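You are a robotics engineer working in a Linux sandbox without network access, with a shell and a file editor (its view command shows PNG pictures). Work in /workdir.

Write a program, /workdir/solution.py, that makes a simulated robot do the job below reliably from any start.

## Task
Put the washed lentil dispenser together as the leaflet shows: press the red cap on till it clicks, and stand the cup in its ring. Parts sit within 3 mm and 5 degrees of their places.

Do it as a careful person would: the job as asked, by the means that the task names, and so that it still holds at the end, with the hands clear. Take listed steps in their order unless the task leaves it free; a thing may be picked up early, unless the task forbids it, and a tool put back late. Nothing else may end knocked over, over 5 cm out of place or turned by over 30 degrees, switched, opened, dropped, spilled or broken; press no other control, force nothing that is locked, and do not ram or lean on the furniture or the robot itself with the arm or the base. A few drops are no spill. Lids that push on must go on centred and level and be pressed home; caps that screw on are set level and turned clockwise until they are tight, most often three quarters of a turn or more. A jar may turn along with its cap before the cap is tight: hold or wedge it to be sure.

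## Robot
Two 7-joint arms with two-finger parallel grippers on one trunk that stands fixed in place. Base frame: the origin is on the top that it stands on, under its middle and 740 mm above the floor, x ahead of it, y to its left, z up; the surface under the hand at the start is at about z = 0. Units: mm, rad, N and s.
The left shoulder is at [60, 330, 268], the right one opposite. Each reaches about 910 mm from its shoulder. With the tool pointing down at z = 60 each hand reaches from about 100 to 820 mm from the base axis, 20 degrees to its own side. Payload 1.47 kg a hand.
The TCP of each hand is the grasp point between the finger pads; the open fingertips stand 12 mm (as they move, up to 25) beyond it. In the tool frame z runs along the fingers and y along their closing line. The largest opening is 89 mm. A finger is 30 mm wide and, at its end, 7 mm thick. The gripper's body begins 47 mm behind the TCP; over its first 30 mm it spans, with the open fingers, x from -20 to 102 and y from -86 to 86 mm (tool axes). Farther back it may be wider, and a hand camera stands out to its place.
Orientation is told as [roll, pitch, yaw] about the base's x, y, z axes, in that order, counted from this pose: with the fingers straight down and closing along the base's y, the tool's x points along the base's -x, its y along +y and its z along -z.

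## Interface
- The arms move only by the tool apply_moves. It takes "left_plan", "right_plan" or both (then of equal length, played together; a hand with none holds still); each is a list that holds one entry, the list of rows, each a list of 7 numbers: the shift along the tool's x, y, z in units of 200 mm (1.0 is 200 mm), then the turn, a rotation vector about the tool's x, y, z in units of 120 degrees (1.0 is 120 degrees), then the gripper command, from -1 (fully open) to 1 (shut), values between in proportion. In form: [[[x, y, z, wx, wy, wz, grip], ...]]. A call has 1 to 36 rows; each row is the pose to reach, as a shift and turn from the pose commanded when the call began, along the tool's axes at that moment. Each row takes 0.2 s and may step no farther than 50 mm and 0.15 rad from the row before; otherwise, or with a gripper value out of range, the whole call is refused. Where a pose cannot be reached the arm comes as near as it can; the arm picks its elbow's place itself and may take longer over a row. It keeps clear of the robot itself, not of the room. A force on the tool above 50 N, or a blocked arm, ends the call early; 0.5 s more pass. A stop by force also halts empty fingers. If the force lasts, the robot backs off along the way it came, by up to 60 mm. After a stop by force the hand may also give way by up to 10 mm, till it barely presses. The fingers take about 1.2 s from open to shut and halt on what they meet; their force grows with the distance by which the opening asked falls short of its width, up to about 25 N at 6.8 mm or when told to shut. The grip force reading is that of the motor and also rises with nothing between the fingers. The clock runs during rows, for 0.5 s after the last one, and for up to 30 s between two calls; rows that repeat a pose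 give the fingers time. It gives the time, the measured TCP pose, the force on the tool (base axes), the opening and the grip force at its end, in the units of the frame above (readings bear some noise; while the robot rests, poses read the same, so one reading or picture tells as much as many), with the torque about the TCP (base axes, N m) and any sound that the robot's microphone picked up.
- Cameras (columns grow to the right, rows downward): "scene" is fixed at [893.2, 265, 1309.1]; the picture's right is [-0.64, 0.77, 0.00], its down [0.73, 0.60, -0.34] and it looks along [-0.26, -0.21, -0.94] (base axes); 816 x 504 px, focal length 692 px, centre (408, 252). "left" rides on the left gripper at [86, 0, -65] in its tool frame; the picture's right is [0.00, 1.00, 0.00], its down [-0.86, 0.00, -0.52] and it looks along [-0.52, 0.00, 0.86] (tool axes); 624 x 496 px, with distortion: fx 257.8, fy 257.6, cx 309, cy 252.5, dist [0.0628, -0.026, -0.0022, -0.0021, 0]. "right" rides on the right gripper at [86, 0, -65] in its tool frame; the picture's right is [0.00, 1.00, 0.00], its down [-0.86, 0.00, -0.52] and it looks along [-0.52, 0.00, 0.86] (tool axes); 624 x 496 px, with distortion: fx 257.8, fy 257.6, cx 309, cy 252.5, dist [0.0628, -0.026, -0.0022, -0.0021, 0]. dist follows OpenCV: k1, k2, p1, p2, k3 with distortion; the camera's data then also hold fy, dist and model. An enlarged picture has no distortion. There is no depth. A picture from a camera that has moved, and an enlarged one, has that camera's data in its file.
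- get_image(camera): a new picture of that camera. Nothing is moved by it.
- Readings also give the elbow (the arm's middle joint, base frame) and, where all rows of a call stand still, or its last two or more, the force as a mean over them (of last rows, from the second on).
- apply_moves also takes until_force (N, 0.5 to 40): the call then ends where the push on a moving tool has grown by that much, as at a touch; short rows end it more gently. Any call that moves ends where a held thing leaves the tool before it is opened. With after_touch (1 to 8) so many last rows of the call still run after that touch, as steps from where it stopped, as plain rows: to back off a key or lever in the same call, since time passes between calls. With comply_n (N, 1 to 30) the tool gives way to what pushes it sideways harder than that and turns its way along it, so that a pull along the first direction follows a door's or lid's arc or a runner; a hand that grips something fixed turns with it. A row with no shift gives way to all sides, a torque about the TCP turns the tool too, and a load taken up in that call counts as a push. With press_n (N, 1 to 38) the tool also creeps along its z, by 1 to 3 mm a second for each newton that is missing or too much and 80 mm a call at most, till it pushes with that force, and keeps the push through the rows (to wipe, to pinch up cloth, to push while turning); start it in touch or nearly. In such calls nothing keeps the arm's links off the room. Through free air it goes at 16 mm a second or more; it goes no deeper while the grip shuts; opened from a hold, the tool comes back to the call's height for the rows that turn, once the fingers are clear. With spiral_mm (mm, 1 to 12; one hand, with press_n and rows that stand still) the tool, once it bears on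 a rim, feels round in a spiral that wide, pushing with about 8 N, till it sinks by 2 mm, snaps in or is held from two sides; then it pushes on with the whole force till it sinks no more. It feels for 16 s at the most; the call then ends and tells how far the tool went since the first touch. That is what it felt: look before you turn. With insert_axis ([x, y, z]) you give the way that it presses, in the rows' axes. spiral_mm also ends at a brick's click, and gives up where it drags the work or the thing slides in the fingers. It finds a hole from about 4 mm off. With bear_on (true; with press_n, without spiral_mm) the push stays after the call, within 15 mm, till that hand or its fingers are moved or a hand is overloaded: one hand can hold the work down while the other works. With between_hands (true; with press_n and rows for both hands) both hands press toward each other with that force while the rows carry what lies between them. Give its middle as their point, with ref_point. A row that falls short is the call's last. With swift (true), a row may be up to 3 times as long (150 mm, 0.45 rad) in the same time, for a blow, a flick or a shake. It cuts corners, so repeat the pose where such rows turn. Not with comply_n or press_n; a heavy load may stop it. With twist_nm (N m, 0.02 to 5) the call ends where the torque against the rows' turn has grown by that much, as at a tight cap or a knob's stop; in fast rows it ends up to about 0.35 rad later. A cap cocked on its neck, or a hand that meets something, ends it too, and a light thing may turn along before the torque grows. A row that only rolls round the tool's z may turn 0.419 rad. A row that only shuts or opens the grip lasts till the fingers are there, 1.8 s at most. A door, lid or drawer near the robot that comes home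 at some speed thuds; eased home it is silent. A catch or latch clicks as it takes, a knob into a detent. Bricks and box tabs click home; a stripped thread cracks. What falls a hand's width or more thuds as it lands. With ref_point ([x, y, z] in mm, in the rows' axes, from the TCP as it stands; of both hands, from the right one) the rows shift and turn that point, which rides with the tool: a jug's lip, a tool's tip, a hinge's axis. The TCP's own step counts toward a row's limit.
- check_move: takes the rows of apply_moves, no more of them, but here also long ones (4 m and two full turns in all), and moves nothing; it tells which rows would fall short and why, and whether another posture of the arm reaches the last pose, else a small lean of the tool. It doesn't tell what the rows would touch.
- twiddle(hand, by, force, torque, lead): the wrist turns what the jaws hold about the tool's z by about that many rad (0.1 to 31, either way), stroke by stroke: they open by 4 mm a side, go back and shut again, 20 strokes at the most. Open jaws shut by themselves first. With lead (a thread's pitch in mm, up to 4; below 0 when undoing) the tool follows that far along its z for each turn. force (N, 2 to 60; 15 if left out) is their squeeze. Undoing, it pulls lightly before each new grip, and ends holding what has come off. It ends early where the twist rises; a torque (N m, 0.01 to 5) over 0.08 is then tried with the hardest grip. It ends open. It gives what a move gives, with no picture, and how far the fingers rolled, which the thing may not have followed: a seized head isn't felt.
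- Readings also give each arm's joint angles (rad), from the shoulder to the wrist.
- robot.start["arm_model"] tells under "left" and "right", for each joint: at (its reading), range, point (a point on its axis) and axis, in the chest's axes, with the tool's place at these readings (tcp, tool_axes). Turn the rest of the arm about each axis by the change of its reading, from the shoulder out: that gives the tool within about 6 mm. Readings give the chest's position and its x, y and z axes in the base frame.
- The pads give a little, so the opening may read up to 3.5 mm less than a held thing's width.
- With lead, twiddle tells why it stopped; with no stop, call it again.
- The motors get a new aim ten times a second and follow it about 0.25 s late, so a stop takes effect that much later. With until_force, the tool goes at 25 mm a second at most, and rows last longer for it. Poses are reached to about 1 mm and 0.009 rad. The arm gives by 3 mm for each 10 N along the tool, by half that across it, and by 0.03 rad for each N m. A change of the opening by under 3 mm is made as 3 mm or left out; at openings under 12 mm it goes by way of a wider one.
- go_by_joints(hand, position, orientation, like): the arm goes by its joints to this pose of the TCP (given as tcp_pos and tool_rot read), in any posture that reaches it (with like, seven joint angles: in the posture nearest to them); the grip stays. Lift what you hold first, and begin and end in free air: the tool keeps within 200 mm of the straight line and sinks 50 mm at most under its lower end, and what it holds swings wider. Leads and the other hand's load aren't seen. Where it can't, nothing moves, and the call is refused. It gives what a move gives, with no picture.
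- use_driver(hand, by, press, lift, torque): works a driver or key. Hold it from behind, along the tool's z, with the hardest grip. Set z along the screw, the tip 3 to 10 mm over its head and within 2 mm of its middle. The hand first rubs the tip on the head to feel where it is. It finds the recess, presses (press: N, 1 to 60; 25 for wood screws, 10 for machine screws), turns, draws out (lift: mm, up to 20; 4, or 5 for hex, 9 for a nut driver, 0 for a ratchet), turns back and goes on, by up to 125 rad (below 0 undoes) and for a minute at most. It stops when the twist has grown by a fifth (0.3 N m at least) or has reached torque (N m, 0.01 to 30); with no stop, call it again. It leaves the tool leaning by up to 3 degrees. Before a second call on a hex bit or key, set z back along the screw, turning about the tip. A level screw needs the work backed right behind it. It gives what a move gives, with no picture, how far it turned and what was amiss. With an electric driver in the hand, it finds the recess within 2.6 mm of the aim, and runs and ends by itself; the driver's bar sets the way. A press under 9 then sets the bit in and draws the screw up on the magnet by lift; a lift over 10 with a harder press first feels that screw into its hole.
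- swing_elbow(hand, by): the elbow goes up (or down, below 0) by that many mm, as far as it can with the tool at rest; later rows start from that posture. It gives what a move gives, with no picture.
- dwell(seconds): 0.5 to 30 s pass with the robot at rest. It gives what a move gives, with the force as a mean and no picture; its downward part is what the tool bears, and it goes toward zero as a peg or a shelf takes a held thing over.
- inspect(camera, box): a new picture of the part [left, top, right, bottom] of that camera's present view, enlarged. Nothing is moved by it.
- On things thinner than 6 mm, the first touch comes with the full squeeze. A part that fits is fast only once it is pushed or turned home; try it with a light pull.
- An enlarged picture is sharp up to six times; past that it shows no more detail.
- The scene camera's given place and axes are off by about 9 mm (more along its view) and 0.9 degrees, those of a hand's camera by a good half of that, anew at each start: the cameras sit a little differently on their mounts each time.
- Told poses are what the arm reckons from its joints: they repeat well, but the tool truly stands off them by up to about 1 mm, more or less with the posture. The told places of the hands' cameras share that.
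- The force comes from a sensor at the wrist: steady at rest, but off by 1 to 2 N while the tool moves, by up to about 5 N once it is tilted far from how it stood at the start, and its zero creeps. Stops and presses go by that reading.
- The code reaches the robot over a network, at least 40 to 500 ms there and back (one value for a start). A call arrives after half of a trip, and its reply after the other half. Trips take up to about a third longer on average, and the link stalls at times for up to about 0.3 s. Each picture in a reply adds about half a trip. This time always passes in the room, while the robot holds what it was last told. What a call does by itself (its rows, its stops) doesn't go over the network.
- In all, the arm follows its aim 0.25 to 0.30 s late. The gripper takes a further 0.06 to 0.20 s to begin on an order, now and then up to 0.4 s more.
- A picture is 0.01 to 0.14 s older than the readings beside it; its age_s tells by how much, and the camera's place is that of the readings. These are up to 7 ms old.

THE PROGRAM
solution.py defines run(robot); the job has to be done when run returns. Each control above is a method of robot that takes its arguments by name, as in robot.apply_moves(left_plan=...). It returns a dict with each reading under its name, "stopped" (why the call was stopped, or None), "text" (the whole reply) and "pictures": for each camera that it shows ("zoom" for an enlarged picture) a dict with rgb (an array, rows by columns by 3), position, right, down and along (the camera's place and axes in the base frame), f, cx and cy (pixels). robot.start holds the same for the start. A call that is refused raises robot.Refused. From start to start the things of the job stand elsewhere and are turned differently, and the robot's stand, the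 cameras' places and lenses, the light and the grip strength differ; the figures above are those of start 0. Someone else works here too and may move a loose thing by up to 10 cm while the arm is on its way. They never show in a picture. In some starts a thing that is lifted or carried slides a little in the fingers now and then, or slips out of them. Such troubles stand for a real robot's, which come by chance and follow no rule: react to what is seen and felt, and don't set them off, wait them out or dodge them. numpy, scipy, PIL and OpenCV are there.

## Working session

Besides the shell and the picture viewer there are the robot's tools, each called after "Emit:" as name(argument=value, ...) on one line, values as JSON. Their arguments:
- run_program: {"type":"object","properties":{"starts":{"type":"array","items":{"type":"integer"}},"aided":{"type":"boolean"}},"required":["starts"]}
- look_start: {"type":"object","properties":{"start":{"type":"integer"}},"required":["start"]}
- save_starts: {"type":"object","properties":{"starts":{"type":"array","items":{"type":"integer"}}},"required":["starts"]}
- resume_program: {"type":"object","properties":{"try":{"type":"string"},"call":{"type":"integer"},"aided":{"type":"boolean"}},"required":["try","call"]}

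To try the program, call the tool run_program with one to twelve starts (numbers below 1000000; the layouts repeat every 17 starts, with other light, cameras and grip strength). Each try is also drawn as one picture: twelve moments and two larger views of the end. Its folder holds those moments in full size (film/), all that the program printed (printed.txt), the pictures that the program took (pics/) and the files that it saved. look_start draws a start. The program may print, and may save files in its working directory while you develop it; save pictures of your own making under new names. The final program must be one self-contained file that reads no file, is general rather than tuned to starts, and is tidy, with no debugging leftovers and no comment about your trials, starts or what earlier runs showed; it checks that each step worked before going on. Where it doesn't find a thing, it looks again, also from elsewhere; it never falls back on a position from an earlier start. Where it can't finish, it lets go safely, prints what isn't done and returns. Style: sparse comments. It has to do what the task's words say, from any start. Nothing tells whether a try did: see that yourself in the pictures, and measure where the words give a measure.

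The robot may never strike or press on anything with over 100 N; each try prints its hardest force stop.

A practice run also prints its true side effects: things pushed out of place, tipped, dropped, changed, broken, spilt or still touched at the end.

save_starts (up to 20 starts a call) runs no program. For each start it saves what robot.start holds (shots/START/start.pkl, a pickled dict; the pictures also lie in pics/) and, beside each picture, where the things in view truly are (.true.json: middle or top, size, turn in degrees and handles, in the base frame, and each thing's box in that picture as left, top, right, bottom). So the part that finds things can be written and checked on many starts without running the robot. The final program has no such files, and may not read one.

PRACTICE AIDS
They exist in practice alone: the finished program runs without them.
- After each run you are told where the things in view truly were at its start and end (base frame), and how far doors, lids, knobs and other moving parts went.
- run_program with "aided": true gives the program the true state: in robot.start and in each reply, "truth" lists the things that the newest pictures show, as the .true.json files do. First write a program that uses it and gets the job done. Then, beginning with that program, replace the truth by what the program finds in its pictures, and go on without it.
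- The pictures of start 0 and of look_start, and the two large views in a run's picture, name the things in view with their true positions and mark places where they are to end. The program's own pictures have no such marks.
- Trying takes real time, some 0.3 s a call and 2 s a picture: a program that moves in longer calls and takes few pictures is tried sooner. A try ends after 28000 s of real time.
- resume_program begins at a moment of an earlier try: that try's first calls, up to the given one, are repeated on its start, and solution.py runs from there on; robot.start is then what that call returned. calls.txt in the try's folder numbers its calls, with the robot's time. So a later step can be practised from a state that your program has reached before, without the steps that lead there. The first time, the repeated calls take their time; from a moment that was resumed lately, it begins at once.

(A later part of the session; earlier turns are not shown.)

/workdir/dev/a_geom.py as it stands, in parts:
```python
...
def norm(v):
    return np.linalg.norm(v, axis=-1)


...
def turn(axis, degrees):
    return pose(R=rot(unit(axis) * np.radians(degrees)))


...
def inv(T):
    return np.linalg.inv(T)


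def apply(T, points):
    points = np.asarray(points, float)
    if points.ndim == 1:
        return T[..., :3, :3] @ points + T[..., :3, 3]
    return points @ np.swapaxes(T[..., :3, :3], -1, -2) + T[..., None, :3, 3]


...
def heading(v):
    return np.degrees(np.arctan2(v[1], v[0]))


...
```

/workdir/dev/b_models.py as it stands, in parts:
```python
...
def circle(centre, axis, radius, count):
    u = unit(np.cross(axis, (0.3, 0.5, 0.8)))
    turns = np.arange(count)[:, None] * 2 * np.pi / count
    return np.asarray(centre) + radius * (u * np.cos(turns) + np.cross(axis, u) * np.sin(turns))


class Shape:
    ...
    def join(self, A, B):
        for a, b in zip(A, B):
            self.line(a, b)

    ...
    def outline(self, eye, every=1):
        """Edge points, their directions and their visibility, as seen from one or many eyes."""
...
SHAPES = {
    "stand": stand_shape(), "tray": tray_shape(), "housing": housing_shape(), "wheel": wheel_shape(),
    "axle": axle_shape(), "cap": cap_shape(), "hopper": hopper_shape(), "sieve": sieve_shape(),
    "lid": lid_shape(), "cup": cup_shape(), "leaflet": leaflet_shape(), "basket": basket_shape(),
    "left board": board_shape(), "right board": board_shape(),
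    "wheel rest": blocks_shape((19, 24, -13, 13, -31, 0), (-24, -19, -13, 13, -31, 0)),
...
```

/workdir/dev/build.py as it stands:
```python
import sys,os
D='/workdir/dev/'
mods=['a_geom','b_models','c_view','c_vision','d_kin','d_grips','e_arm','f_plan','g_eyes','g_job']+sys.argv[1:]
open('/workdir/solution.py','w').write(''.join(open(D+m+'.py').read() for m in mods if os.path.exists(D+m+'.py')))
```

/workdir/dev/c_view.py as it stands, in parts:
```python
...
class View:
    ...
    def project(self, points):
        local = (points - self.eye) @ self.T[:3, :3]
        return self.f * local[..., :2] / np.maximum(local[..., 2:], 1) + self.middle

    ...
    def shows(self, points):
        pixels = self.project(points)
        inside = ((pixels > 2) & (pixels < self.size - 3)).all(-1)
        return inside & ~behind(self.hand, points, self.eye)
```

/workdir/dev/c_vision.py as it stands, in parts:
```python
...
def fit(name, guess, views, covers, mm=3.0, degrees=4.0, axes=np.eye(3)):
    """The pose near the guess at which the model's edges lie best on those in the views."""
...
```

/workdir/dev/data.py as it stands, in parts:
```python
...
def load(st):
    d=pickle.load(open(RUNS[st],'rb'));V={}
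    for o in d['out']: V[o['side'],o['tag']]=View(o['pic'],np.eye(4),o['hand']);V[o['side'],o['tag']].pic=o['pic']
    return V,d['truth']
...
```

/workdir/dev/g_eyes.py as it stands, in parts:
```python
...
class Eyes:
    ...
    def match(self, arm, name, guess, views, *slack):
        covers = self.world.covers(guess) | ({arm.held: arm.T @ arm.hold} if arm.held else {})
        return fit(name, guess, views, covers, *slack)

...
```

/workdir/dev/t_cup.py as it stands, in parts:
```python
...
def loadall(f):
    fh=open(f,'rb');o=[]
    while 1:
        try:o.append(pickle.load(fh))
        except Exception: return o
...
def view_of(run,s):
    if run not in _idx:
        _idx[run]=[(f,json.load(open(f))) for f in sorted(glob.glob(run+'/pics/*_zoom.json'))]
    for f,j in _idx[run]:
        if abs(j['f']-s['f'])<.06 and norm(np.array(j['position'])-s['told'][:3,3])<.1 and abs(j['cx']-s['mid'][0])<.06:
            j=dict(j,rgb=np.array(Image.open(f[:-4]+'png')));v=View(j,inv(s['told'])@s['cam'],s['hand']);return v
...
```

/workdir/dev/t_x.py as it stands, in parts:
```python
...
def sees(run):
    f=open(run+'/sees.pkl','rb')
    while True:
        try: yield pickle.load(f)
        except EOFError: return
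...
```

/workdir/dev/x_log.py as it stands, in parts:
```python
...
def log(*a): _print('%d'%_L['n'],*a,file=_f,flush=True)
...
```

View /tmp/m.jpg

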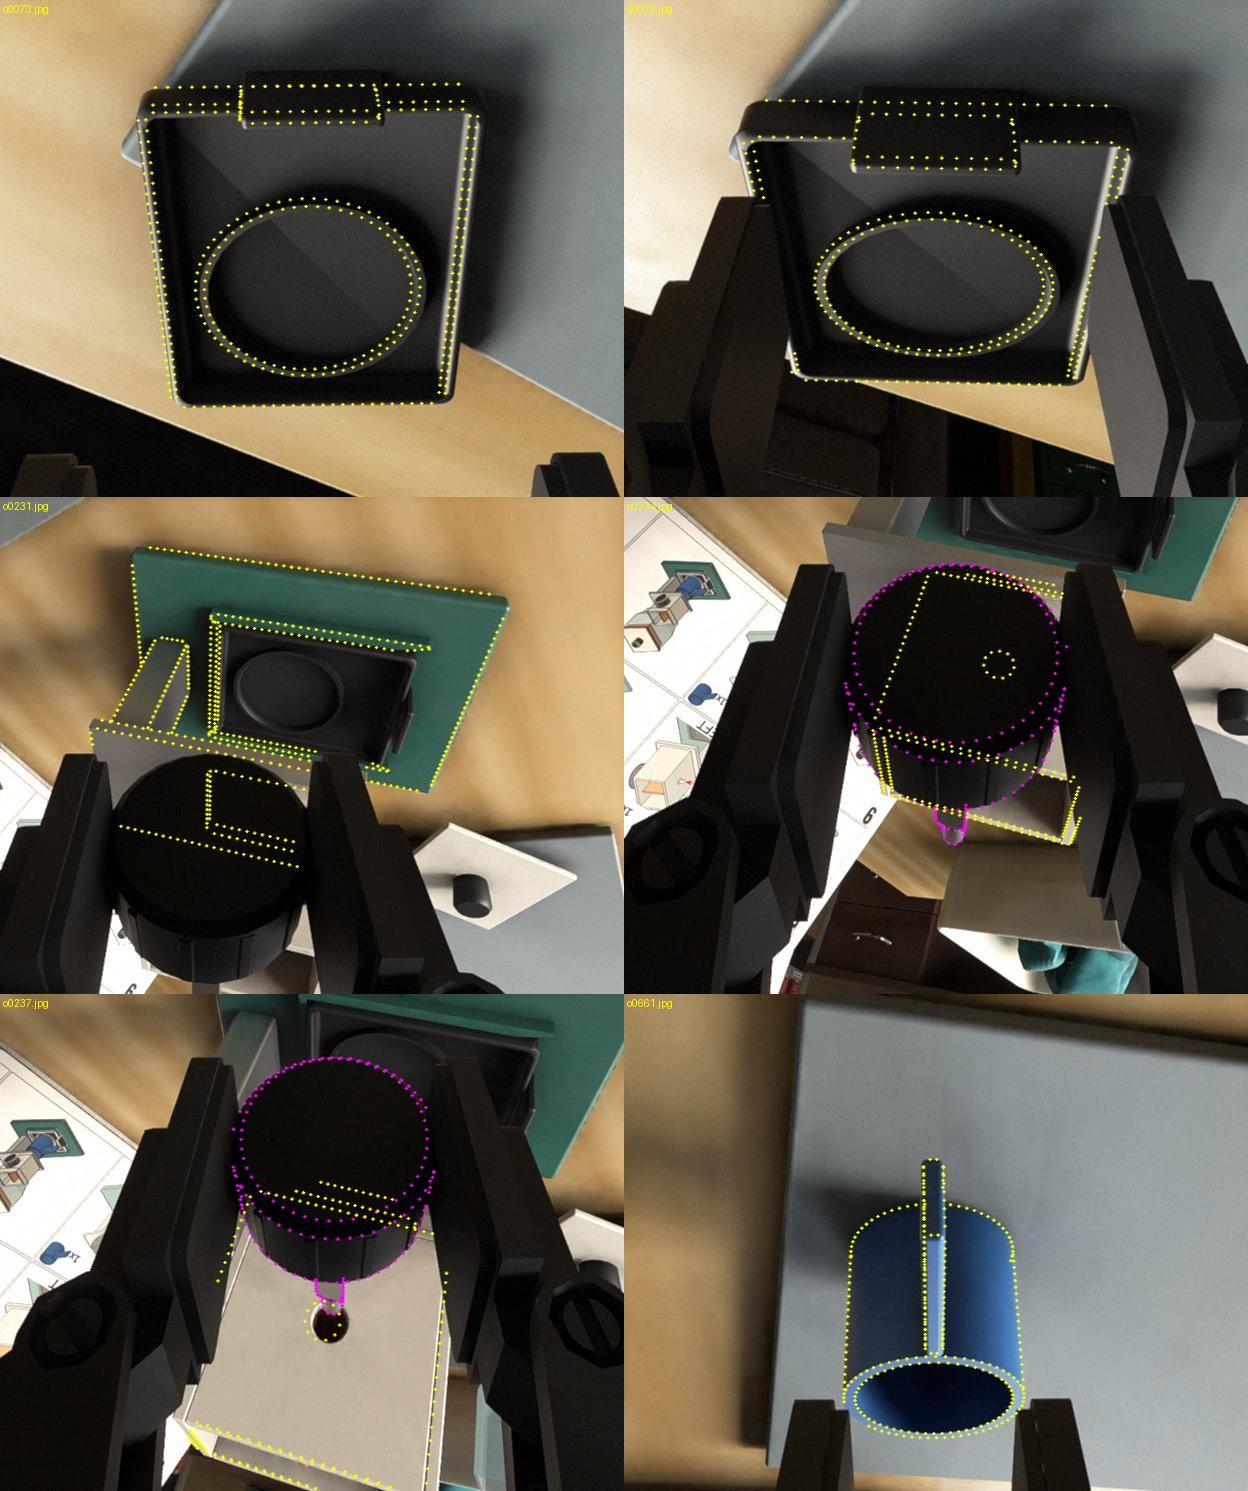

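```bash
cd /workdir/dev; ls ../runs/039_start46/pics | wc -l; ls ../runs/039_start46/pics | tail -8; ls ../runs/039_start46/o*.jpg | wc -l; cat t_stat.py; cat t_lat.py; cat c_view.py; sed -n 1,120p b_models.py; du -sh ../runs; df -h /workdir | tail -1
```

```text
366
807_zoom.json
807_zoom.png
811_zoom.json
811_zoom.png
814_zoom.json
814_zoom.png
817_zoom.json
817_zoom.png
139
import pickle,sys,glob,numpy as np
sys.path.insert(0,'/workdir')
import os;os.chdir('/tmp')
from solution import *
import collections
np.set_printoptions(suppress=True,precision=1,linewidth=170)
import re
R=collections.defaultdict(list)
for d in sum((glob.glob('/workdir/runs/%s_*'%b) for b in sys.argv[1:]),[]):
    stage='tray'
    for l in open(d+'/log.txt'):
        m=re.match(r'\d+ PLAN (\w+)',l)
        if m: stage=m[1]
        m=re.match(r'\d+ see (\w+) (held)? q ([\d.]+) seen ([\d.]+) d (\S+) err (\S+) ',l)
        if m and float(m[3])>.22:
            s=float(m[4]);b=0 if s<.07 else 1 if s<.12 else 2 if s<.18 else 3 if s<.3 else 4
            e=np.array(m[6].split(','),float)
            if abs(e).max()<12: R[stage,m[1],m[2] or '',b].append(e)
for k in sorted(R):
    e=np.array(R[k])
    if len(e)>5 and (k[1]!=k[0] or k[2]): print(k,len(e),'xy p50/p90',np.percentile(norm(e[:,:2]),[50,90]),'z',np.percentile(e[:,2],[10,50,90]))
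from t_cup import *
for run in sorted(sum((glob.glob('/workdir/runs/%s_*'%b) for b in sys.argv[1:]),[])):
    st=int(run.split('start')[1]);ss=loadall(run+'/sees.pkl')
    cors=pickle.load(open(sorted(glob.glob(run+'/state*.pkl'))[0],'rb'))['cor']
    mount=pose((86,0,-65),np.array([[0,1,0],[-.857,0,-.515],[-.515,0,.857]]).T)
    R=collections.defaultdict(list)
    for s in ss:
        if s['q']<.4 or not s['truth']: continue
        c=inv(s['told'])@s['cam'];side='RL'[int(np.argmin([abs(c-x).sum() for x in cors]))]
        if s['held'] and s['name'] in('housing','lid','axle','cap','wheel'):
            h=mount@inv(s['told'])@s['T'];p={'housing':(0,0,70),'lid':(0,0,22),'axle':(11,0,0),'cap':(-9,0,0),'wheel':(0,0,0)}[s['name']]
            R[side,s['name']].append(apply(h,p)[1])
    print(st,' | '.join(a+' '+' '.join('%s %.1f'%(k[1][:3],np.median(v)) for k,v in R.items() if k[0]==a) for a in 'RL'),'  ',*[_ for c in cors for _ in (c[:3,3].round(1),)])


# ---------------------------------------------------------------- pictures

def camera_pose(picture):
    axes = np.array([picture["right"], picture["down"], picture["along"]], float).T
    return pose(picture["position"], rot(rotvec(axes)))


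def behind(balls, points, eye):
    """Which of the points the balls hide from the eye."""
    to_balls = balls[:, :3] - eye
    edge = np.sqrt(np.maximum(norm(to_balls) ** 2 - (balls[:, 3] + 1.2) ** 2, 0))
    return ((unit(points - eye) @ to_balls.T > edge) & (norm(points - eye)[..., None] > edge)).any(-1)


class View:
    """A pinhole picture and the place of its camera."""

    def __init__(self, picture, correction, hand):
        self.told = camera_pose(picture)
        self.T = self.told @ correction
        self.f, self.middle = picture["f"], np.array([picture["cx"], picture["cy"]])
        self.rgb = np.asarray(picture["rgb"], np.float32)[..., :3] / 255
        self.smooth = cv2.GaussianBlur(np.sqrt(self.rgb), (0, 0), 0.8)
        self.size = np.array(self.rgb.shape[1::-1])
        self.hand = hand

    @property
    def eye(self):
        return self.T[:3, 3]

    def project(self, points):
        local = (points - self.eye) @ self.T[:3, :3]
        return self.f * local[..., :2] / np.maximum(local[..., 2:], 1) + self.middle

    def scale(self, points):
        """Pixels per mm."""
        return self.f / np.maximum((points - self.eye) @ self.T[:3, 2], 1)

    def on_level(self, pixels, z):
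        rays = np.insert((pixels - self.middle) / self.f, 2, 1, axis=-1) @ self.T[:3, :3].T
        return self.eye + rays * (z - self.eye[2]) / np.minimum(rays[..., 2:], -1e-3)

    def shows(self, points):
        pixels = self.project(points)
        inside = ((pixels > 2) & (pixels < self.size - 3)).all(-1)
        return inside & ~behind(self.hand, points, self.eye)


# ---------------------------------------------------------------- shapes

def rect(x0, x1, y0, y1, z):
    return np.array([(x0, y0, z), (x1, y0, z), (x1, y1, z), (x0, y1, z)], float)


def square(a, b, z):
    return rect(-a, a, -b, b, z)


def circle(centre, axis, radius, count):
    u = unit(np.cross(axis, (0.3, 0.5, 0.8)))
    turns = np.arange(count)[:, None] * 2 * np.pi / count
    return np.asarray(centre) + radius * (u * np.cos(turns) + np.cross(axis, u) * np.sin(turns))


class Shape:
    """Edge samples to match in pictures, and convex solids that hide them and can be hit."""

    def __init__(self, pitch=3.0, clear=False):
        self.pitch, self.clear = pitch, clear
        self.samples = np.zeros((0, 7))
        self.corners = np.zeros((0, 3))
        self.solids, self.bounds = [], []

    def line(self, a, b, radius=0.0):
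        a, b = np.asarray(a, float), np.asarray(b, float)
        count = max(2, round(norm(b - a) / self.pitch))
        points = np.linspace(a, b, count + 2)[1:-1]
        self.samples = np.r_[self.samples, np.c_[points, [[*unit(b - a), radius]] * count]]

    def loop(self, *outlines):
        for corners in outlines:
            for k in range(len(corners)):
                self.line(corners[k - 1], corners[k])

    def rounded(self, corners, radius):
        for k, side in product(range(len(corners)), (-1, 1)):
            self.line(corners[k - 1], corners[k], side * radius)

    def join(self, A, B):
        for a, b in zip(A, B):
            self.line(a, b)

    def ring(self, centre, axis, radius):
        points = circle(centre, axis, radius, max(10, round(6.3 * radius / self.pitch)))
        along = unit(np.cross(axis, points - centre))
        self.samples = np.r_[self.samples, np.c_[points, along, np.zeros(len(points))]]

    def solid(self, *outlines):
        points = np.concatenate(outlines)
        self.solids.append(np.unique(ConvexHull(points).equations.round(4), axis=0))
        self.bounds.append((points.min(0), points.max(0)))
        self.corners = np.r_[self.corners, points]
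        self.low, self.high = self.corners.min(0), self.corners.max(0)
        self.centre = (self.low + self.high) / 2
        self.radius = norm(self.corners - self.centre).max()

    def block(self, x0, x1, y0, y1, z0, z1):
        self.solid(rect(x0, x1, y0, y1, z0), rect(x0, x1, y0, y1, z1))

    def box(self, x0, x1, y0, y1, z0, z1):
        low, high = rect(x0, x1, y0, y1, z0), rect(x0, x1, y0, y1, z1)
        self.loop(low, high)
        self.join(low, high)
        self.solid(low, high)

    def walls(self, *outlines):
        for k in range(len(outlines[0])):
            self.solid(*[corners[[k - 1, k]] for corners in outlines])

    def rod(self, a, b, radius, ends=(0, 0)):
        """A cylinder from a to b with chamfered ends."""
        axis = unit(np.subtract(b, a))
        start, stop = a + axis * ends[0], b - axis * ends[1]
        self.line(start, stop, radius)
        self.line(start, stop, -radius)
        rims = {(*start, radius), (*stop, radius), (*a, radius - ends[0]), (*b, radius - ends[1])}
        for rim in sorted(rims):
            self.ring(rim[:3], axis, rim[3])
        self.solid(*[circle(rim[:3], axis, rim[3], 14) for rim in rims])

    def outline(self, eye, every=1):
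        """Edge points, their directions and their visibility, as seen from one or many eyes."""
        points, along, r = np.split(self.samples[::every], [3, 6], axis=1)
        out = eye[..., None, :] - points
        out = out - along * (out * along).sum(-1, keepdims=True)
        share = np.minimum(np.abs(r) / norm(out)[..., None], 0.99)
        points = points + r * np.cross(along, unit(out)) * np.sqrt(1 - share ** 2) + np.abs(r) * share * unit(out)
        return points, along, ~self.hides(points, eye)

    def hides(self, points, eye, grown=-0.3):
        hidden = np.zeros(points.shape[:-1], bool)
        for planes in [] if self.clear else self.solids:
            height = points @ planes[:, :3].T + planes[:, 3] - grown
            slope = (eye[..., None, :] - points) @ planes[:, :3].T + 1e-9
            crossing = -height / slope
            hidden |= np.where(slope < 0, crossing, 0).max(-1).clip(0) < np.where(slope > 0, crossing, 1).min(-1)
        return hidden

    def distance(self, points):
        least = np.inf
        for planes, (low, high) in zip(self.solids, self.bounds):
            height = (points @ planes[:, :3].T + planes[:, 3]).max(-1)
            outside = norm(points - points.clip(low, high))
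            least = np.minimum(least, np.where(outside > 0, np.maximum(outside, height), height))
        return least


def stand_shape():
    s = Shape(4)
    s.rounded(square(66.5, 89, 3.5), 3.5)
    s.rounded(square(66.5, 89, 9.5), 3.5)
    s.solid(square(68, 90.5, 0), square(70, 92.5, 3.5), square(70, 92.5, 9.5), square(68, 90.5, 13))
    shelf = [rect(-36, 36, -37.4, 80.7, z) for z in (97.4, 102.6)]
    hole = [rect(-23.7, 23.7, -22, 27.4, z) for z in (97.4, 102.6)]
    s.loop(*shelf, *hole)
    s.walls(*shelf, *hole)
4.3G	../runs
/dev/vda        252G  5.8G   76G   8% /
```

```bash
cd /workdir/dev; cat t_cup.py; sed -n 120,266p b_models.py; python - <<'E'
import glob,re,collections,numpy as np
R=collections.defaultdict(list)
for d in sorted(glob.glob('/workdir/runs/03[789]_*')):
    stage='tray'
    for l in open(d+'/log.txt'):
        m=re.match(r'\d+ PLAN (\w+)',l)
        if m: stage=m[1]
        m=re.match(r'(\d+) see (\w+) (held)? q ([\d.]+) seen ([\d.]+) d (\S+) err (\S+) ',l)
        if m and float(m[4])>.28 and float(m[5])>.07:
            e=np.array(m[7].split(','),float)
            if abs(e).max()<12: R[stage,m[2],m[3] or ''].append((np.linalg.norm(e+(0,0,.6)),d[-11:],m[1]))
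for k in sorted(R):
    e=np.array([r[0] for r in R[k]])
    if len(e)>8: print(k,len(e),np.percentile(e,[50,90,99]).round(1),[(round(a,1),b[-2:],c) for a,b,c in sorted(R[k])[::-1][:3]])
E
```

```text
from t_plan import *
import glob,collections
from PIL import Image
def loadall(f):
    fh=open(f,'rb');o=[]
    while 1:
        try:o.append(pickle.load(fh))
        except Exception: return o
def err(n,T,t):
    return (apply(T,SHAPES[n].centre)-t['centre'])@T[:3,:3]
_idx={}
def view_of(run,s):
    if run not in _idx:
        _idx[run]=[(f,json.load(open(f))) for f in sorted(glob.glob(run+'/pics/*_zoom.json'))]
    for f,j in _idx[run]:
        if abs(j['f']-s['f'])<.06 and norm(np.array(j['position'])-s['told'][:3,3])<.1 and abs(j['cx']-s['mid'][0])<.06:
            j=dict(j,rgb=np.array(Image.open(f[:-4]+'png')));v=View(j,inv(s['told'])@s['cam'],s['hand']);return v
if __name__=='__main__':
  R=collections.defaultdict(list)
  for run in sorted(sum((glob.glob('/workdir/runs/%s_*'%b) for b in sys.argv[1:]),[])):
    try: ss=loadall(run+'/sees.pkl')
    except OSError: continue
    ss=[s for s in ss if s['name']=='cup' and s['truth'] and s['q']>.3]
    for k,s in enumerate(ss):
        if s['truth']['tilt']>2: continue
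        e=err('cup',s['T'],s['truth'])
        if abs(e).max()>6: continue
        if s['held']: key='held first' if not ss[k-1]['held'] else 'held last' if k+1==len(ss) or not ss[k+1]['held'] else 'held mid'
        elif k+1<len(ss) and ss[k+1]['held']: key='pre 0'
        elif k+2<len(ss) and ss[k+2]['held']: key='pre 35'
        elif k+1==len(ss): key='confirm'
        else: key='far'
        R[key].append(e)
  for k in R: e=np.array(R[k]);print(k,len(e),'mean',e.mean(0),'sd',e.std(0),'max',abs(e).max(0))
    s.walls(*shelf, *hole)
    s.box(-19.5, 19.5, 62, 80.3, 13, 97.4)
    for k in (-1, 1):
        rail = [np.array([(47 * k, -66, z), (47 * k, 46.8, z), (41.8 * k, 46.8, z), (41.8 * k, -50, z)])
                for z in (13, 20.5)]
        s.loop(rail[1])
        s.solid(*rail)
    s.box(-41.8, 41.8, 43.5, 46.8, 13, 20.5)
    return s


def tray_shape():
    s = Shape()
    s.rounded(rect(-39.5, 39.5, -46.6, 50.5, 9.7), 0.9)
    s.rounded(rect(-39.7, 39.7, -46.7, 50.7, 1), 0.9)
    s.walls(*[rect(-39.5 - e, 39.5 + e, -46.6 - e, 50.5 + e, z) for e in (-1, 1) for z in (0, 10)])
    s.block(-40.5, 40.5, -47.5, 51.5, 0, 2)
    s.ring((0, 11.5, 7), Z, 30.7)
    s.ring((0, 11.5, 7), Z, 28.3)
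    s.box(-15.7, 15.7, -51.7, -48.8, 9, 21.3)
    return s


def housing_shape():
    s = Shape()
    low, high, inner = square(27, 35, 14), square(27, 35, 80), square(23.6, 31.6, 80)
    s.loop(low, high, inner)
    s.join(low, high)
    s.walls(low, high, inner, square(23.7, 31.7, 14))
    spigot = [square(16.6, 16.6, 0), square(23.3, 23.3, 9), square(23.3, 23.3, 14)]
    s.loop(*spigot[:2])
    s.solid(*spigot)
    for k in (-1, 1):
        s.ring((27 * k, 0, 48.2), X, 5.3)
    return s


def wheel_shape():
    s = Shape(2)
    s.rod(-23 * X, 23 * X, 6.9)
    for k in (-1, 1):
        s.loop(square(3.9, 3.9, 23 * k)[:, ::-1])
        s.box(-18.5, 18.5, -1.3, 1.3, 7 * k, 28 * k)
        s.box(-18.5, 18.5, 7 * k, 28 * k, -1.3, 1.3)
    return s


def axle_shape():
    s = Shape(2)
    s.rod(0 * X, 22 * X, 19, (2, 2))
    s.rod(-3 * X, 0 * X, 5)
    shaft = [square(a, a, x)[:, ::-1] for a, x in ((3.6, -3), (3.6, -50.5), (2.4, -55.4))]
    s.join(*shaft[:2])
    s.join(*shaft[1:])
    s.solid(*shaft)
    s.rod(-66.4 * X, -55.4 * X, 2.8, (1, 0))
    return s


def cap_shape():
    s = Shape(1.2)
    s.rod(-18 * X, 0 * X, 11, (2, 0))
    s.ring(0 * X, X, 3)
    return s


def hopper_shape():
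    s = Shape(clear=True)
    levels = [square(30.2, 38.5, 0), square(30.2, 38.5, 10.5), square(41.9, 41.9, 37), square(41.9, 41.9, 92)]
    inner = square(39.3, 39.3, 92)
    s.loop(levels[0], levels[3], inner, square(23.5, 31.6, 10.5))
    s.join(*levels[2:])
    s.join(*levels[1:3])
    s.walls(*levels[2:], inner, square(39.3, 39.3, 37))
    s.solid(*levels[:3])
    return s


def sieve_shape():
    s = Shape()
    flange, inner = [square(44, 44, z) for z in (18, 21)], square(35.2, 35.2, 21)
    s.loop(*flange, inner, square(37.5, 37.5, 0))
    s.walls(*flange, inner, square(35.2, 35.2, 18))
    s.walls(*[square(a, a, z) for a in (35.2, 37.5) for z in (0, 18)])
    for x in np.linspace(-26.4, 26.4, 7):
        for k in (-1, 1):
            s.line((x + 2 * k, -35, 3), (x + 2 * k, 35, 3))
    s.block(-35, 35, -35, 35, 0, 3)
    return s


def lid_shape():
    s = Shape()
    s.rounded(square(43.6, 43.6, 7.4), 1.4)
    s.rounded(square(43.6, 43.6, 8.6), 1.4)
    s.solid(square(44.3, 44.3, 6), square(45, 45, 8), square(44.3, 44.3, 10))
    s.block(-34, 34, -34, 34, 0, 6)
    s.pitch = 1.5
    s.rod(10 * Z, 30 * Z, 12, (0, 2))
    return s


def cup_shape():
    s = Shape(2.5)
    s.rod(0 * Z, 50 * Z, 25)
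    s.ring(50 * Z, Z, 21.9)
    s.box(-2.2, 2.2, -75, -25, 28, 49)
    return s


def board_shape():
    s = Shape(8)
    s.loop(square(135, 140, 8.7))
    s.block(-135, 135, -140, 140, 0, 9)
    return s


def leaflet_shape():
    s = Shape(10)
    face = np.array([(-210, -96, 2), (210, -96, 2), (210, 46, 264), (-210, 46, 264)])
    s.loop(face)
    s.solid(face, face + 4 * Y)
    s.solid(face, square(210, 97, 0))
    return s


def basket_shape():
    s = Shape(8)
    for (a, b), k in product(((110, 145), (104, 139)), (-1, 1)):
        s.line((k * a, -115, 89), (k * a, 115, 89))
        s.line((-80, k * b, 89), (80, k * b, 89))
    s.walls(*[square(a, b, z) for a, b in ((110, 145), (104, 139)) for z in (0, 90)])
    s.block(-104, 104, -139, 139, 0, 85)
    return s


def blocks_shape(*blocks):
    s = Shape()
    for block in blocks:
        s.block(*block)
    return s


SHAPES = {
    "stand": stand_shape(), "tray": tray_shape(), "housing": housing_shape(), "wheel": wheel_shape(),
    "axle": axle_shape(), "cap": cap_shape(), "hopper": hopper_shape(), "sieve": sieve_shape(),
    "lid": lid_shape(), "cup": cup_shape(), "leaflet": leaflet_shape(), "basket": basket_shape(),
('axle', 'axle', '') 153 [1.5 2.  2.5] [(np.float64(2.9), '35', '278'), (np.float64(2.7), '41', '312'), (np.float64(2.4), '50', '284')]
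('axle', 'axle', 'held') 170 [1.4 2.3 2.8] [(np.float64(2.9), '31', '300'), (np.float64(2.9), '31', '341'), (np.float64(2.8), '31', '331')]
('axle', 'housing', '') 134 [1.9 4.8 6.4] [(np.float64(6.9), '46', '247'), (np.float64(6.5), '46', '237'), (np.float64(6.4), '46', '234')]
('axle', 'stand', '') 57 [1.5 2.9 5.9] [(np.float64(6.1), '49', '229'), (np.float64(5.8), '35', '241'), (np.float64(5.4), '32', '349')]
('cap', 'axle', '') 38 [1.1 1.9 2.5] [(np.float64(2.6), '48', '594'), (np.float64(2.4), '46', '376'), (np.float64(2.3), '56', '363')]
('cap', 'cap', '') 194 [1.6 2.2 2.7] [(np.float64(3.2), '44', '340'), (np.float64(2.8), '25', '335'), (np.float64(2.7), '50', '356')]
('cap', 'cap', 'held') 152 [1.3 2.  2.4] [(np.float64(2.7), '41', '360'), (np.float64(2.4), '31', '524'), (np.float64(2.4), '45', '310')]
('cap', 'housing', '') 85 [1.2 2.7 3.4] [(np.float64(3.6), '25', '410'), (np.float64(3.4), '25', '402'), (np.float64(3.2), '25', '405')]
('cap', 'stand', '') 52 [1.1 2.  3.5] [(np.float64(3.7), '37', '346'), (np.float64(3.2), '37', '383'), (np.float64(2.5), '49', '341')]
('cup', 'cup', '') 658 [1.7 3.1 4.3] [(np.float64(5.0), '40', '600'), (np.float64(5.0), '40', '594'), (np.float64(5.0), '39', '937')]
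('cup', 'cup', 'held') 168 [1.8 3.  3.7] [(np.float64(3.7), '45', '547'), (np.float64(3.7), '31', '941'), (np.float64(3.7), '50', '549')]
('cup', 'stand', '') 345 [1.9 3.5 5.1] [(np.float64(6.0), '41', '596'), (np.float64(5.3), '25', '696'), (np.float64(5.3), '25', '701')]
('hopper', 'hopper', '') 134 [0.9 1.4 2.1] [(np.float64(2.2), '31', '648'), (np.float64(2.1), '31', '614'), (np.float64(2.0), '31', '620')]
('hopper', 'hopper', 'held') 129 [0.9 1.8 2.5] [(np.float64(6.4), '45', '380'), (np.float64(2.5), '31', '633'), (np.float64(2.4), '31', '629')]
('hopper', 'housing', '') 102 [0.7 1.7 2.1] [(np.float64(2.2), '36', '487'), (np.float64(2.1), '31', '648'), (np.float64(2.0), '50', '412')]
('hopper', 'stand', '') 52 [1.  1.7 2.3] [(np.float64(2.6), '36', '486'), (np.float64(2.0), '31', '647'), (np.float64(1.8), '36', '470')]
('housing', 'housing', '') 149 [1.3 1.8 2.1] [(np.float64(2.2), '35', '138'), (np.float64(2.1), '28', '272'), (np.float64(2.1), '48', '257')]
('housing', 'housing', 'held') 121 [1.4 2.  2.3] [(np.float64(2.4), '28', '236'), (np.float64(2.3), '48', '244'), (np.float64(2.3), '48', '247')]
('housing', 'stand', '') 148 [1.3 1.8 2.2] [(np.float64(2.6), '48', '247'), (np.float64(2.3), '48', '241'), (np.float64(2.2), '48', '244')]
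('lid', 'lid', '') 155 [1.1 2.8 5.8] [(np.float64(6.3), '44', '497'), (np.float64(5.9), '44', '494'), (np.float64(5.8), '49', '532')]
('lid', 'lid', 'held') 122 [1.4 2.6 3.5] [(np.float64(3.6), '33', '462'), (np.float64(3.5), '49', '497'), (np.float64(3.5), '33', '469')]
('lid', 'sieve', '') 87 [1.3 2.1 2.8] [(np.float64(3.3), '48', '883'), (np.float64(2.8), '44', '511'), (np.float64(2.7), '48', '924')]
('lid', 'stand', '') 57 [1.1 2.  2.3] [(np.float64(2.3), '44', '528'), (np.float64(2.3), '56', '583'), (np.float64(2.1), '44', '489')]
('sieve', 'hopper', '') 89 [1.3 1.9 2.2] [(np.float64(2.3), '56', '518'), (np.float64(2.2), '31', '693'), (np.float64(2.2), '31', '683')]
('sieve', 'sieve', '') 134 [1.1 1.7 1.9] [(np.float64(2.0), '56', '484'), (np.float64(1.9), '49', '439'), (np.float64(1.9), '34', '469')]
('sieve', 'sieve', 'held') 116 [1.1 1.7 2.1] [(np.float64(2.2), '25', '529'), (np.float64(2.1), '31', '683'), (np.float64(2.0), '31', '680')]
('sieve', 'stand', '') 52 [1.1 2.1 3.1] [(np.float64(3.1), '36', '514'), (np.float64(3.0), '36', '529'), (np.float64(2.7), '48', '780')]
('tray', 'stand', '') 200 [1.4 3.1 9.2] [(np.float64(9.7), '26', '118'), (np.float64(9.4), '29', '101'), (np.float64(9.2), '26', '124')]
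('tray', 'tray', '') 194 [1.6 3.  4.3] [(np.float64(5.0), '46', '79'), (np.float64(4.8), '30', '178'), (np.float64(4.3), '46', '76')]
('tray', 'tray', 'held') 201 [1.7 5.  8.2] [(np.float64(9.7), '28', '161'), (np.float64(8.4), '26', '182'), (np.float64(8.2), '26', '149')]
('wheel', 'housing', '') 97 [1.3 2.1 2.5] [(np.float64(2.6), '35', '206'), (np.float64(2.5), '35', '201'), (np.float64(2.5), '35', '216')]
('wheel', 'stand', '') 54 [1.2 2.1 2.6] [(np.float64(2.6), '33', '192'), (np.float64(2.6), '33', '208'), (np.float64(2.4), '49', '188')]
('wheel', 'wheel', '') 135 [1.5 2.  2.3] [(np.float64(2.5), '46', '178'), (np.float64(2.4), '39', '183'), (np.float64(2.3), '48', '273')]
('wheel', 'wheel', 'held') 124 [1.3 2.  2.5] [(np.float64(2.6), '46', '190'), (np.float64(2.5), '48', '278'), (np.float64(2.3), '55', '223')]
```

```bash
cd /workdir/dev; python build.py; export OMP_NUM_THREADS=1 OPENBLAS_NUM_THREADS=1; cat > t_along.py <<'E'
from t_cup import *
allr=collections.defaultdict(list)
for run in sorted(sum((glob.glob('/workdir/runs/%s_*'%b) for b in sys.argv[1:]),[])):
    st=int(run.split('start')[1]);ss=loadall(run+'/sees.pkl')
    cors=pickle.load(open(sorted(glob.glob(run+'/state*.pkl'))[0],'rb'))['cor']
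    R=collections.defaultdict(list)
    for s in ss:
        if s['q']<.5 or not s['truth'] or s['name'] in('stand',) or s['name'] in s['fitted']: continue
        c=inv(s['told'])@s['cam'];side='RL'[int(np.argmin([abs(c-x).sum() for x in cors]))]
        e=apply(s['T'],SHAPES[s['name']].centre)-s['truth']['centre']
        if abs(e).max()>6: continue
        e=e@s['cam'][:3,:3]
        R[side,s['name']].append(e);R[side,'all'].append(e)
    for k in R: allr[k].append(np.median(R[k],0))
    print(st,' | '.join(a+' %s '%np.median(R[a,'all'],0)+' '.join('%s %.1f'%(k[1][:3],np.median(v,0)[2]) for k,v in R.items() if k[0]==a and k[1]!='all') for a in 'RL'))
for k in sorted(allr): print(k,len(allr[k]),np.mean(allr[k],0),np.std(allr[k],0))
E
python t_along.py 037 038 039 | cut -c1-200
```

```text
25 R [-0.29 -0.51  1.2 ] tra -0.4 cap 1.2 hop 0.9 lid 0.6 cup 3.0 | L [-0.14  0.51  0.03] hou -0.2 whe 0.5 axl 0.1 cap -1.3 sie 0.7 cup -0.7
26 R [-1.4   0.8  -0.71] tra -0.7 | L [-0.82 -0.47 -0.47] hou -0.7 whe 0.3 axl -0.5 cap -0.8
28 R [ 0.07 -0.35  0.88] tra -0.9 hop 0.7 sie 1.2 lid 1.1 | L [-0.03  1.27 -0.28] hou -0.2 whe -0.1 axl 0.1 cap -0.8 cup 1.6
29 R [-0.1  -0.55 -0.01] tra -0.6 cap 0.0 hop -0.5 sie 0.9 lid -0.2 cup 1.7 | L [-0.43  0.39 -0.4 ] hou -0.5 whe 0.1 axl -0.4 cap -0.9 cup 0.1
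30 R [-0.48 -0.8   0.06] tra -1.0 hop 0.6 sie 1.2 lid -0.1 | L [-0.18  0.47  0.41] tra -0.8 hou 0.6 whe 0.8 axl 0.7 cap 0.3 cup 1.3
31 R [-0.48  0.82 -0.53] cap -0.7 hop -0.9 lid -1.5 cup 0.0 | L [-0.27  0.79  0.85] hou 0.6 whe 0.7 axl 1.1 cap 0.1 sie 0.8 cup 0.9
32 R [ 0.14  0.2  -0.03] tra -0.3 hop -0.0 lid -0.7 cup 1.5 | L [0.22 0.39 0.11] tra -1.1 hou -0.2 whe -0.1 axl 0.5 cap -0.4 sie 0.4 cup 0.2
33 R [-0.19 -0.67  1.41] tra 0.4 hop 0.8 sie 1.9 lid 2.7 | L [-0.15  0.39 -0.4 ] hou -0.6 whe -0.3 axl -0.2 cap -0.6 cup -0.0
41 R [-0.3   0.13  0.3 ] tra -0.2 hou 0.4 hop 0.3 sie 1.0 lid -0.4 cup 2.0 | L [ 0.88  0.23 -0.57] whe 0.1 axl -0.2 cap -1.0 cup -1.1
34 R [-0.68  0.99  0.27] tra 0.7 cap -0.5 hop 1.0 sie 0.2 lid 0.5 | L [ 0.98  0.36 -0.05] hou -0.7 whe 0.0 axl 0.3 cap -1.4 cup 0.1
35 R [-0.17 -0.22  1.09] tra -0.1 sie 1.8 hop 0.6 | L [ 0.23  0.76 -0.07] hou -0.1 whe 0.2 axl -0.4 cap -0.8 lid -0.5 cup 0.4
36 R [-0.28 -0.33  1.23] tra -2.1 cap -0.1 sie 0.4 cup 1.6 | L [-0.25  0.15 -0.09] hou -0.1 whe 0.0 axl -0.2 lid -0.3 cup 0.5
37 R [-0.01 -0.38 -0.28] tra -1.1 hou -0.3 hop 0.1 sie 0.7 lid -1.0 | L [-0.24  0.52  0.13] whe -0.3 axl -0.1 cap -0.3 cup 0.4
38 R [ 0.29 -0.38 -0.06] tra -0.8 cap -0.2 hop -0.4 sie 1.2 lid -0.4 cup 0.2 | L [ 0.15  0.3  -0.13] hou 0.0 whe -0.1 axl -0.3 cap -0.7 cup -0.2
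39 R [-0.59  0.32  0.28] cap 0.6 sie 0.5 lid -0.7 | L [0.89 1.02 0.5 ] hou -0.4 whe -0.6 axl 0.3 cap -0.6 cup 1.9
40 R [-0.14 -0.06  1.19] tra -0.1 hop 1.0 sie 1.7 lid 0.5 cup 1.6 | L [0.05 0.29 0.17] hou 0.2 whe 0.8 axl 0.3 cap -0.3 cup -0.0
43 R [0.18 0.36 1.1 ] tra -0.5 hou 0.9 cap 0.8 hop 0.5 sie 1.3 lid 0.4 cup 1.4 | L [-0.21 -0.09 -0.38] whe 0.1 axl -0.4 cap -0.4
44 R [-0.2  -0.9   0.83] tra -0.3 hop 0.7 sie 1.0 lid 0.5 cup 1.2 | L [-0.79  0.6  -0.07] hou 0.2 whe 0.1 axl -0.3 cap -0.6
42 R [ 0.46 -0.77  0.45] tra -0.4 cap 0.4 hop 0.4 sie 0.7 lid 0.4 cup 2.5 | L [-0.55  0.64  0.17] hou 0.4 whe -0.1 axl -0.1 cap -0.6 cup -0.1
45 R [ 0.23 -0.35  0.54] tra 0.7 hop 0.4 sie 0.9 lid 0.6 | L [-0.19  0.71 -0.44] hou -1.0 whe -0.2 axl -0.5 cap -1.0 cup 1.9
46 R [-0.82 -0.25  0.39] tra 3.7 cap 0.0 hop -0.2 sie 1.0 lid 0.1 cup 2.1 | L [-0.01  0.86  1.06] hou 0.9 whe 1.7 axl 1.3 cap 0.0 cup 0.4
47 R [ 0.02 -0.98 -0.27] tra -0.3 hop -0.1 lid -0.2 | L [-0.26  0.36  0.4 ] hou 0.6 whe 0.5 axl 0.4 cap -0.2 sie 0.2 cup 0.5
48 R [-0.54 -0.4   0.5 ] tra -0.1 cap 0.6 sie 0.7 lid -0.3 cup 1.0 | L [0.39 0.96 0.46] hou 0.5 whe 0.8 axl 0.4 sie 0.4 cap -0.4 lid 0.7 cup 0.6
49 R [-0.26  0.56  0.29] tra -1.3 hop -0.1 lid 2.8 cup 0.9 | L [-0.12  0.45  0.36] hou 0.4 whe 0.6 axl 0.5 cap -0.9 sie 0.5 cup -0.7
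50 R [-0.78  0.1   0.52] tra -2.2 hop 0.6 sie 1.7 lid -0.1 | L [-0.03  0.62 -0.29] hou -0.6 whe -0.5 axl -0.1 cap -0.8 cup 0.6
55 R [ 0.14 -0.32  0.36] tra -0.8 hou 0.7 cap 0.4 hop -0.1 sie 1.0 lid -0.1 cup 3.4 | L [0.31 1.02 0.01] whe 0.9 axl 0.0 cap -0.3 cup -0.2
56 R [-0.66 -0.01  0.61] cap 0.6 hop 0.1 sie 0.8 lid 0.0 | L [ 0.95 -0.32  0.03] hou -0.0 whe 0.3 axl -0.0 cap -0.6 cup 2.0
('L', 'all') 27 [0.01 0.49 0.04] [0.47 0.39 0.4 ]
('L', 'axle') 27 [-0.05  0.44  0.08] [0.7  0.48 0.47]
('L', 'cap') 26 [ 0.14  0.39 -0.6 ] [0.48 0.6  0.4 ]
('L', 'cup') 24 [-0.    0.62  0.44] [0.72 0.71 0.81]
('L', 'housing') 23 [ 0.    0.38 -0.04] [0.56 0.64 0.51]
('L', 'lid') 3 [-0.36  0.87 -0.02] [0.63 0.43 0.52]
('L', 'sieve') 6 [-0.01  0.48  0.49] [0.44 0.51 0.19]
('L', 'tray') 2 [-0.    0.4  -0.93] [0.21 0.15 0.13]
('L', 'wheel') 27 [-0.07  0.45  0.23] [0.66 0.41 0.49]
('R', 'all') 27 [-0.25 -0.15  0.43] [0.4  0.52 0.55]
('R', 'cap') 13 [-0.4  -0.28  0.25] [0.52 0.66 0.53]
('R', 'cup') 15 [-0.17  0.15  1.61] [0.43 0.47 0.89]
('R', 'hopper') 23 [-0.01 -0.44  0.28] [0.49 0.64 0.51]
('R', 'housing') 4 [0.15 0.03 0.42] [0.33 0.16 0.44]
('R', 'lid') 24 [-0.16 -0.27  0.19] [0.39 0.59 0.96]
('R', 'sieve') 21 [-0.25 -0.4   1.03] [0.3  0.53 0.45]
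('R', 'tray') 24 [-0.25  0.19 -0.37] [0.65 0.57 1.09]
```

```bash
cd /workdir/dev; export OMP_NUM_THREADS=1 OPENBLAS_NUM_THREADS=1; cat t_plan.py | head -30; cat > t_case.py <<'E'
from t_cup import *
def draw(v,n,T,col,im=None):
    if im is None: im=np.ascontiguousarray((v.rgb[...,::-1]**.7*255).astype(np.uint8))
    P,D,ok=SHAPES[n].outline(apply(inv(T),v.eye));P=apply(T,P)
    for u in v.project(P[ok&v.shows(P)]): cv2.circle(im,tuple(int(q) for q in u*8),7,col,-1,cv2.LINE_AA,3)
    return im
def near_truth(s):
    n,T,t=s['name'],s['T'].copy(),s['truth']
    if t['tilt']<1 and n not in('axle','wheel','cap'): T[:3,:3]=turn(Z,heading(T[:3,0]))[:3,:3]
    T[:3,3]+=np.array(t['centre'])-(0,0,.6)-apply(T,SHAPES[n].centre);return T
if __name__=='__main__':
  ims=[]
  for a in sys.argv[1:]:
    r,k,n=a.split('/');run=glob.glob('/workdir/runs/03[789]_start'+r)[0]
    s=[s for s in loadall(run+'/sees.pkl') if s['n']==int(k) and s['name']==n][-1];v=view_of(run,s)
    G=near_truth(s)
    out=[]
    for g,mm,dg in((s['T'],.5,.5),(G,.5,.5),(G,1.5,1.5),(G,4,4),(s['T'],4,4)):
        m=fit(n,g,[v],s['covers'],mm,dg);out.append('q%.2f %s'%(m.quality,(apply(m.T,SHAPES[n].centre)-s['truth']['centre']).round(1)))
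    print(a,*out,sep=' | ')
    m=fit(n,G,[v],s['covers'],.5,.5)
    ims.append(draw(v,n,m.T,(0,255,0),draw(v,n,s['T'],(0,0,255))))
  while len(ims)%2: ims.append(0*ims[0])
  cv2.imwrite('/tmp/m.jpg',np.vstack([np.hstack(ims[i:i+2]) for i in range(0,len(ims),2)]))
E
python t_case.py 46/73/tray 46/231/stand 46/237/housing 49/229/stand 44/497/lid 40/600/cup
```

```text
from fake import *
import time
NAMES={'stand':'dispenser stand','tray':'drip tray','housing':'wheel housing','wheel':'paddle wheel','axle':'knob axle','cap':'axle cap','hopper':'lentil hopper','sieve':'stone sieve','lid':'hopper lid','cup':'portion cup','leaflet':'dispenser leaflet','left board':'wheel board','right board':'hopper board','basket':'clothes basket'}
def true_pose(n,truth):
    t=truth[NAMES[n]];yaw=t['yaw']+{'wheel':90,'cap':-90}.get(n,0)
    c=np.array(t['centre']);
    if 'board' in n: c[2]=4.5
    return pose(c)@turn(Z,yaw)@pose(-SHAPES[n].centre)
def setup(st):
    f=Fake(st);link=Link(f);w=World();arms=[Arm(link,w,s) for s in('right','left')];arms[0].other,arms[1].other=arms[::-1]
    tr=truth_of(st)
    for n in NAMES:
        if NAMES[n] in tr: w.places[n]=true_pose(n,tr)
    for n in('wheel','axle','cap'): w.places[n+' rest']=w.places[n]
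    return f,w,arms,tr
if __name__=='__main__':
  t=time.time();G=all_grips();print({n:len(g) for n,g in G.items()},time.time()-t)
  for st in map(int,sys.argv[1:]):
    f,w,arms,tr=setup(st);out=[];t=time.time()
    for n in SEATS:
        seat=w.places[SEATS[n].mate]@SEATS[n].T;best=[]
        for arm in arms:
            takes=ways_to_take(arm,n,[w.places[n]],G[n]) if n in w.places else []
            gs=list({id(x.grip):x.grip for x in takes}.values())
            fits=ways_to_fit(arm,n,seat,gs)
            if n=='cap':
                b=ways_to_push(arm.other,w.places['axle']@at(22));fits=[x._replace(cost=with_backing(x,b)[0]) for x in fits]
            best+=[(a.cost+b.cost,arm.side[0],angle(-a.tools[0][:3,2],Z),angle(-b.tools[0][:3,2],Z)) for a in takes for b in fits if a.grip is b.grip]
        out.append('%s %.1f%s %d/%d'%(n[:3],*min(best)) if best and min(best)[0]<99 else n.upper()+' NONE')
        w.places[n]=seat;w.fitted.append(n)
46/73/tray | q0.47 [ 2.4 -0.3 -3.7] | q0.45 [ 0.9 -0.2 -0.2] | q0.46 [-0.1 -0.5  1.2] | q0.46 [ 2.3 -0.4 -3.6] | q0.44 [ 3.8  0.8 -4.2]
46/231/stand | q0.49 [-2.5 -2.9 -3. ] | q0.47 [-0.2 -1.1 -0.5] | q0.50 [-2.6 -3.  -3.1] | q0.54 [-2.9 -3.2 -3.5] | q0.52 [-2.9 -3.2 -3.6]
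46/237/housing | q0.53 [-5.1 -4.4 -1.2] | q0.60 [ 0.2 -0.5 -0.2] | q0.66 [ 0.3 -1.  -0. ] | q0.66 [-0.6 -2.3 -0.2] | q0.67 [-7.4 -9.  -1.1]
49/229/stand | q0.55 [-6.   0.5  0.4] | q0.48 [-1.1 -0.2  0. ] | q0.51 [-1.1 -0.3  0.4] | q0.46 [-4.7  0.5  1.5] | q0.46 [-4.7  0.4  1.5]
44/497/lid | q0.58 [ 1.3  2.1 -6.4] | q0.59 [ 0.3 -1.4 -0.8] | q0.61 [ 0.3 -1.5 -0.6] | q0.61 [ 0.3 -1.6 -0.6] | q0.58 [ 1.3  2.1 -6.5]
40/600/cup | q0.56 [-1.1  4.9 -0.7] | q0.51 [-0.1  0.3 -0.1] | q0.50 [-0.2  0.7 -0. ] | q0.53 [-0.9  4.3 -0.5] | q0.55 [-1.   4.8 -0.6]
```

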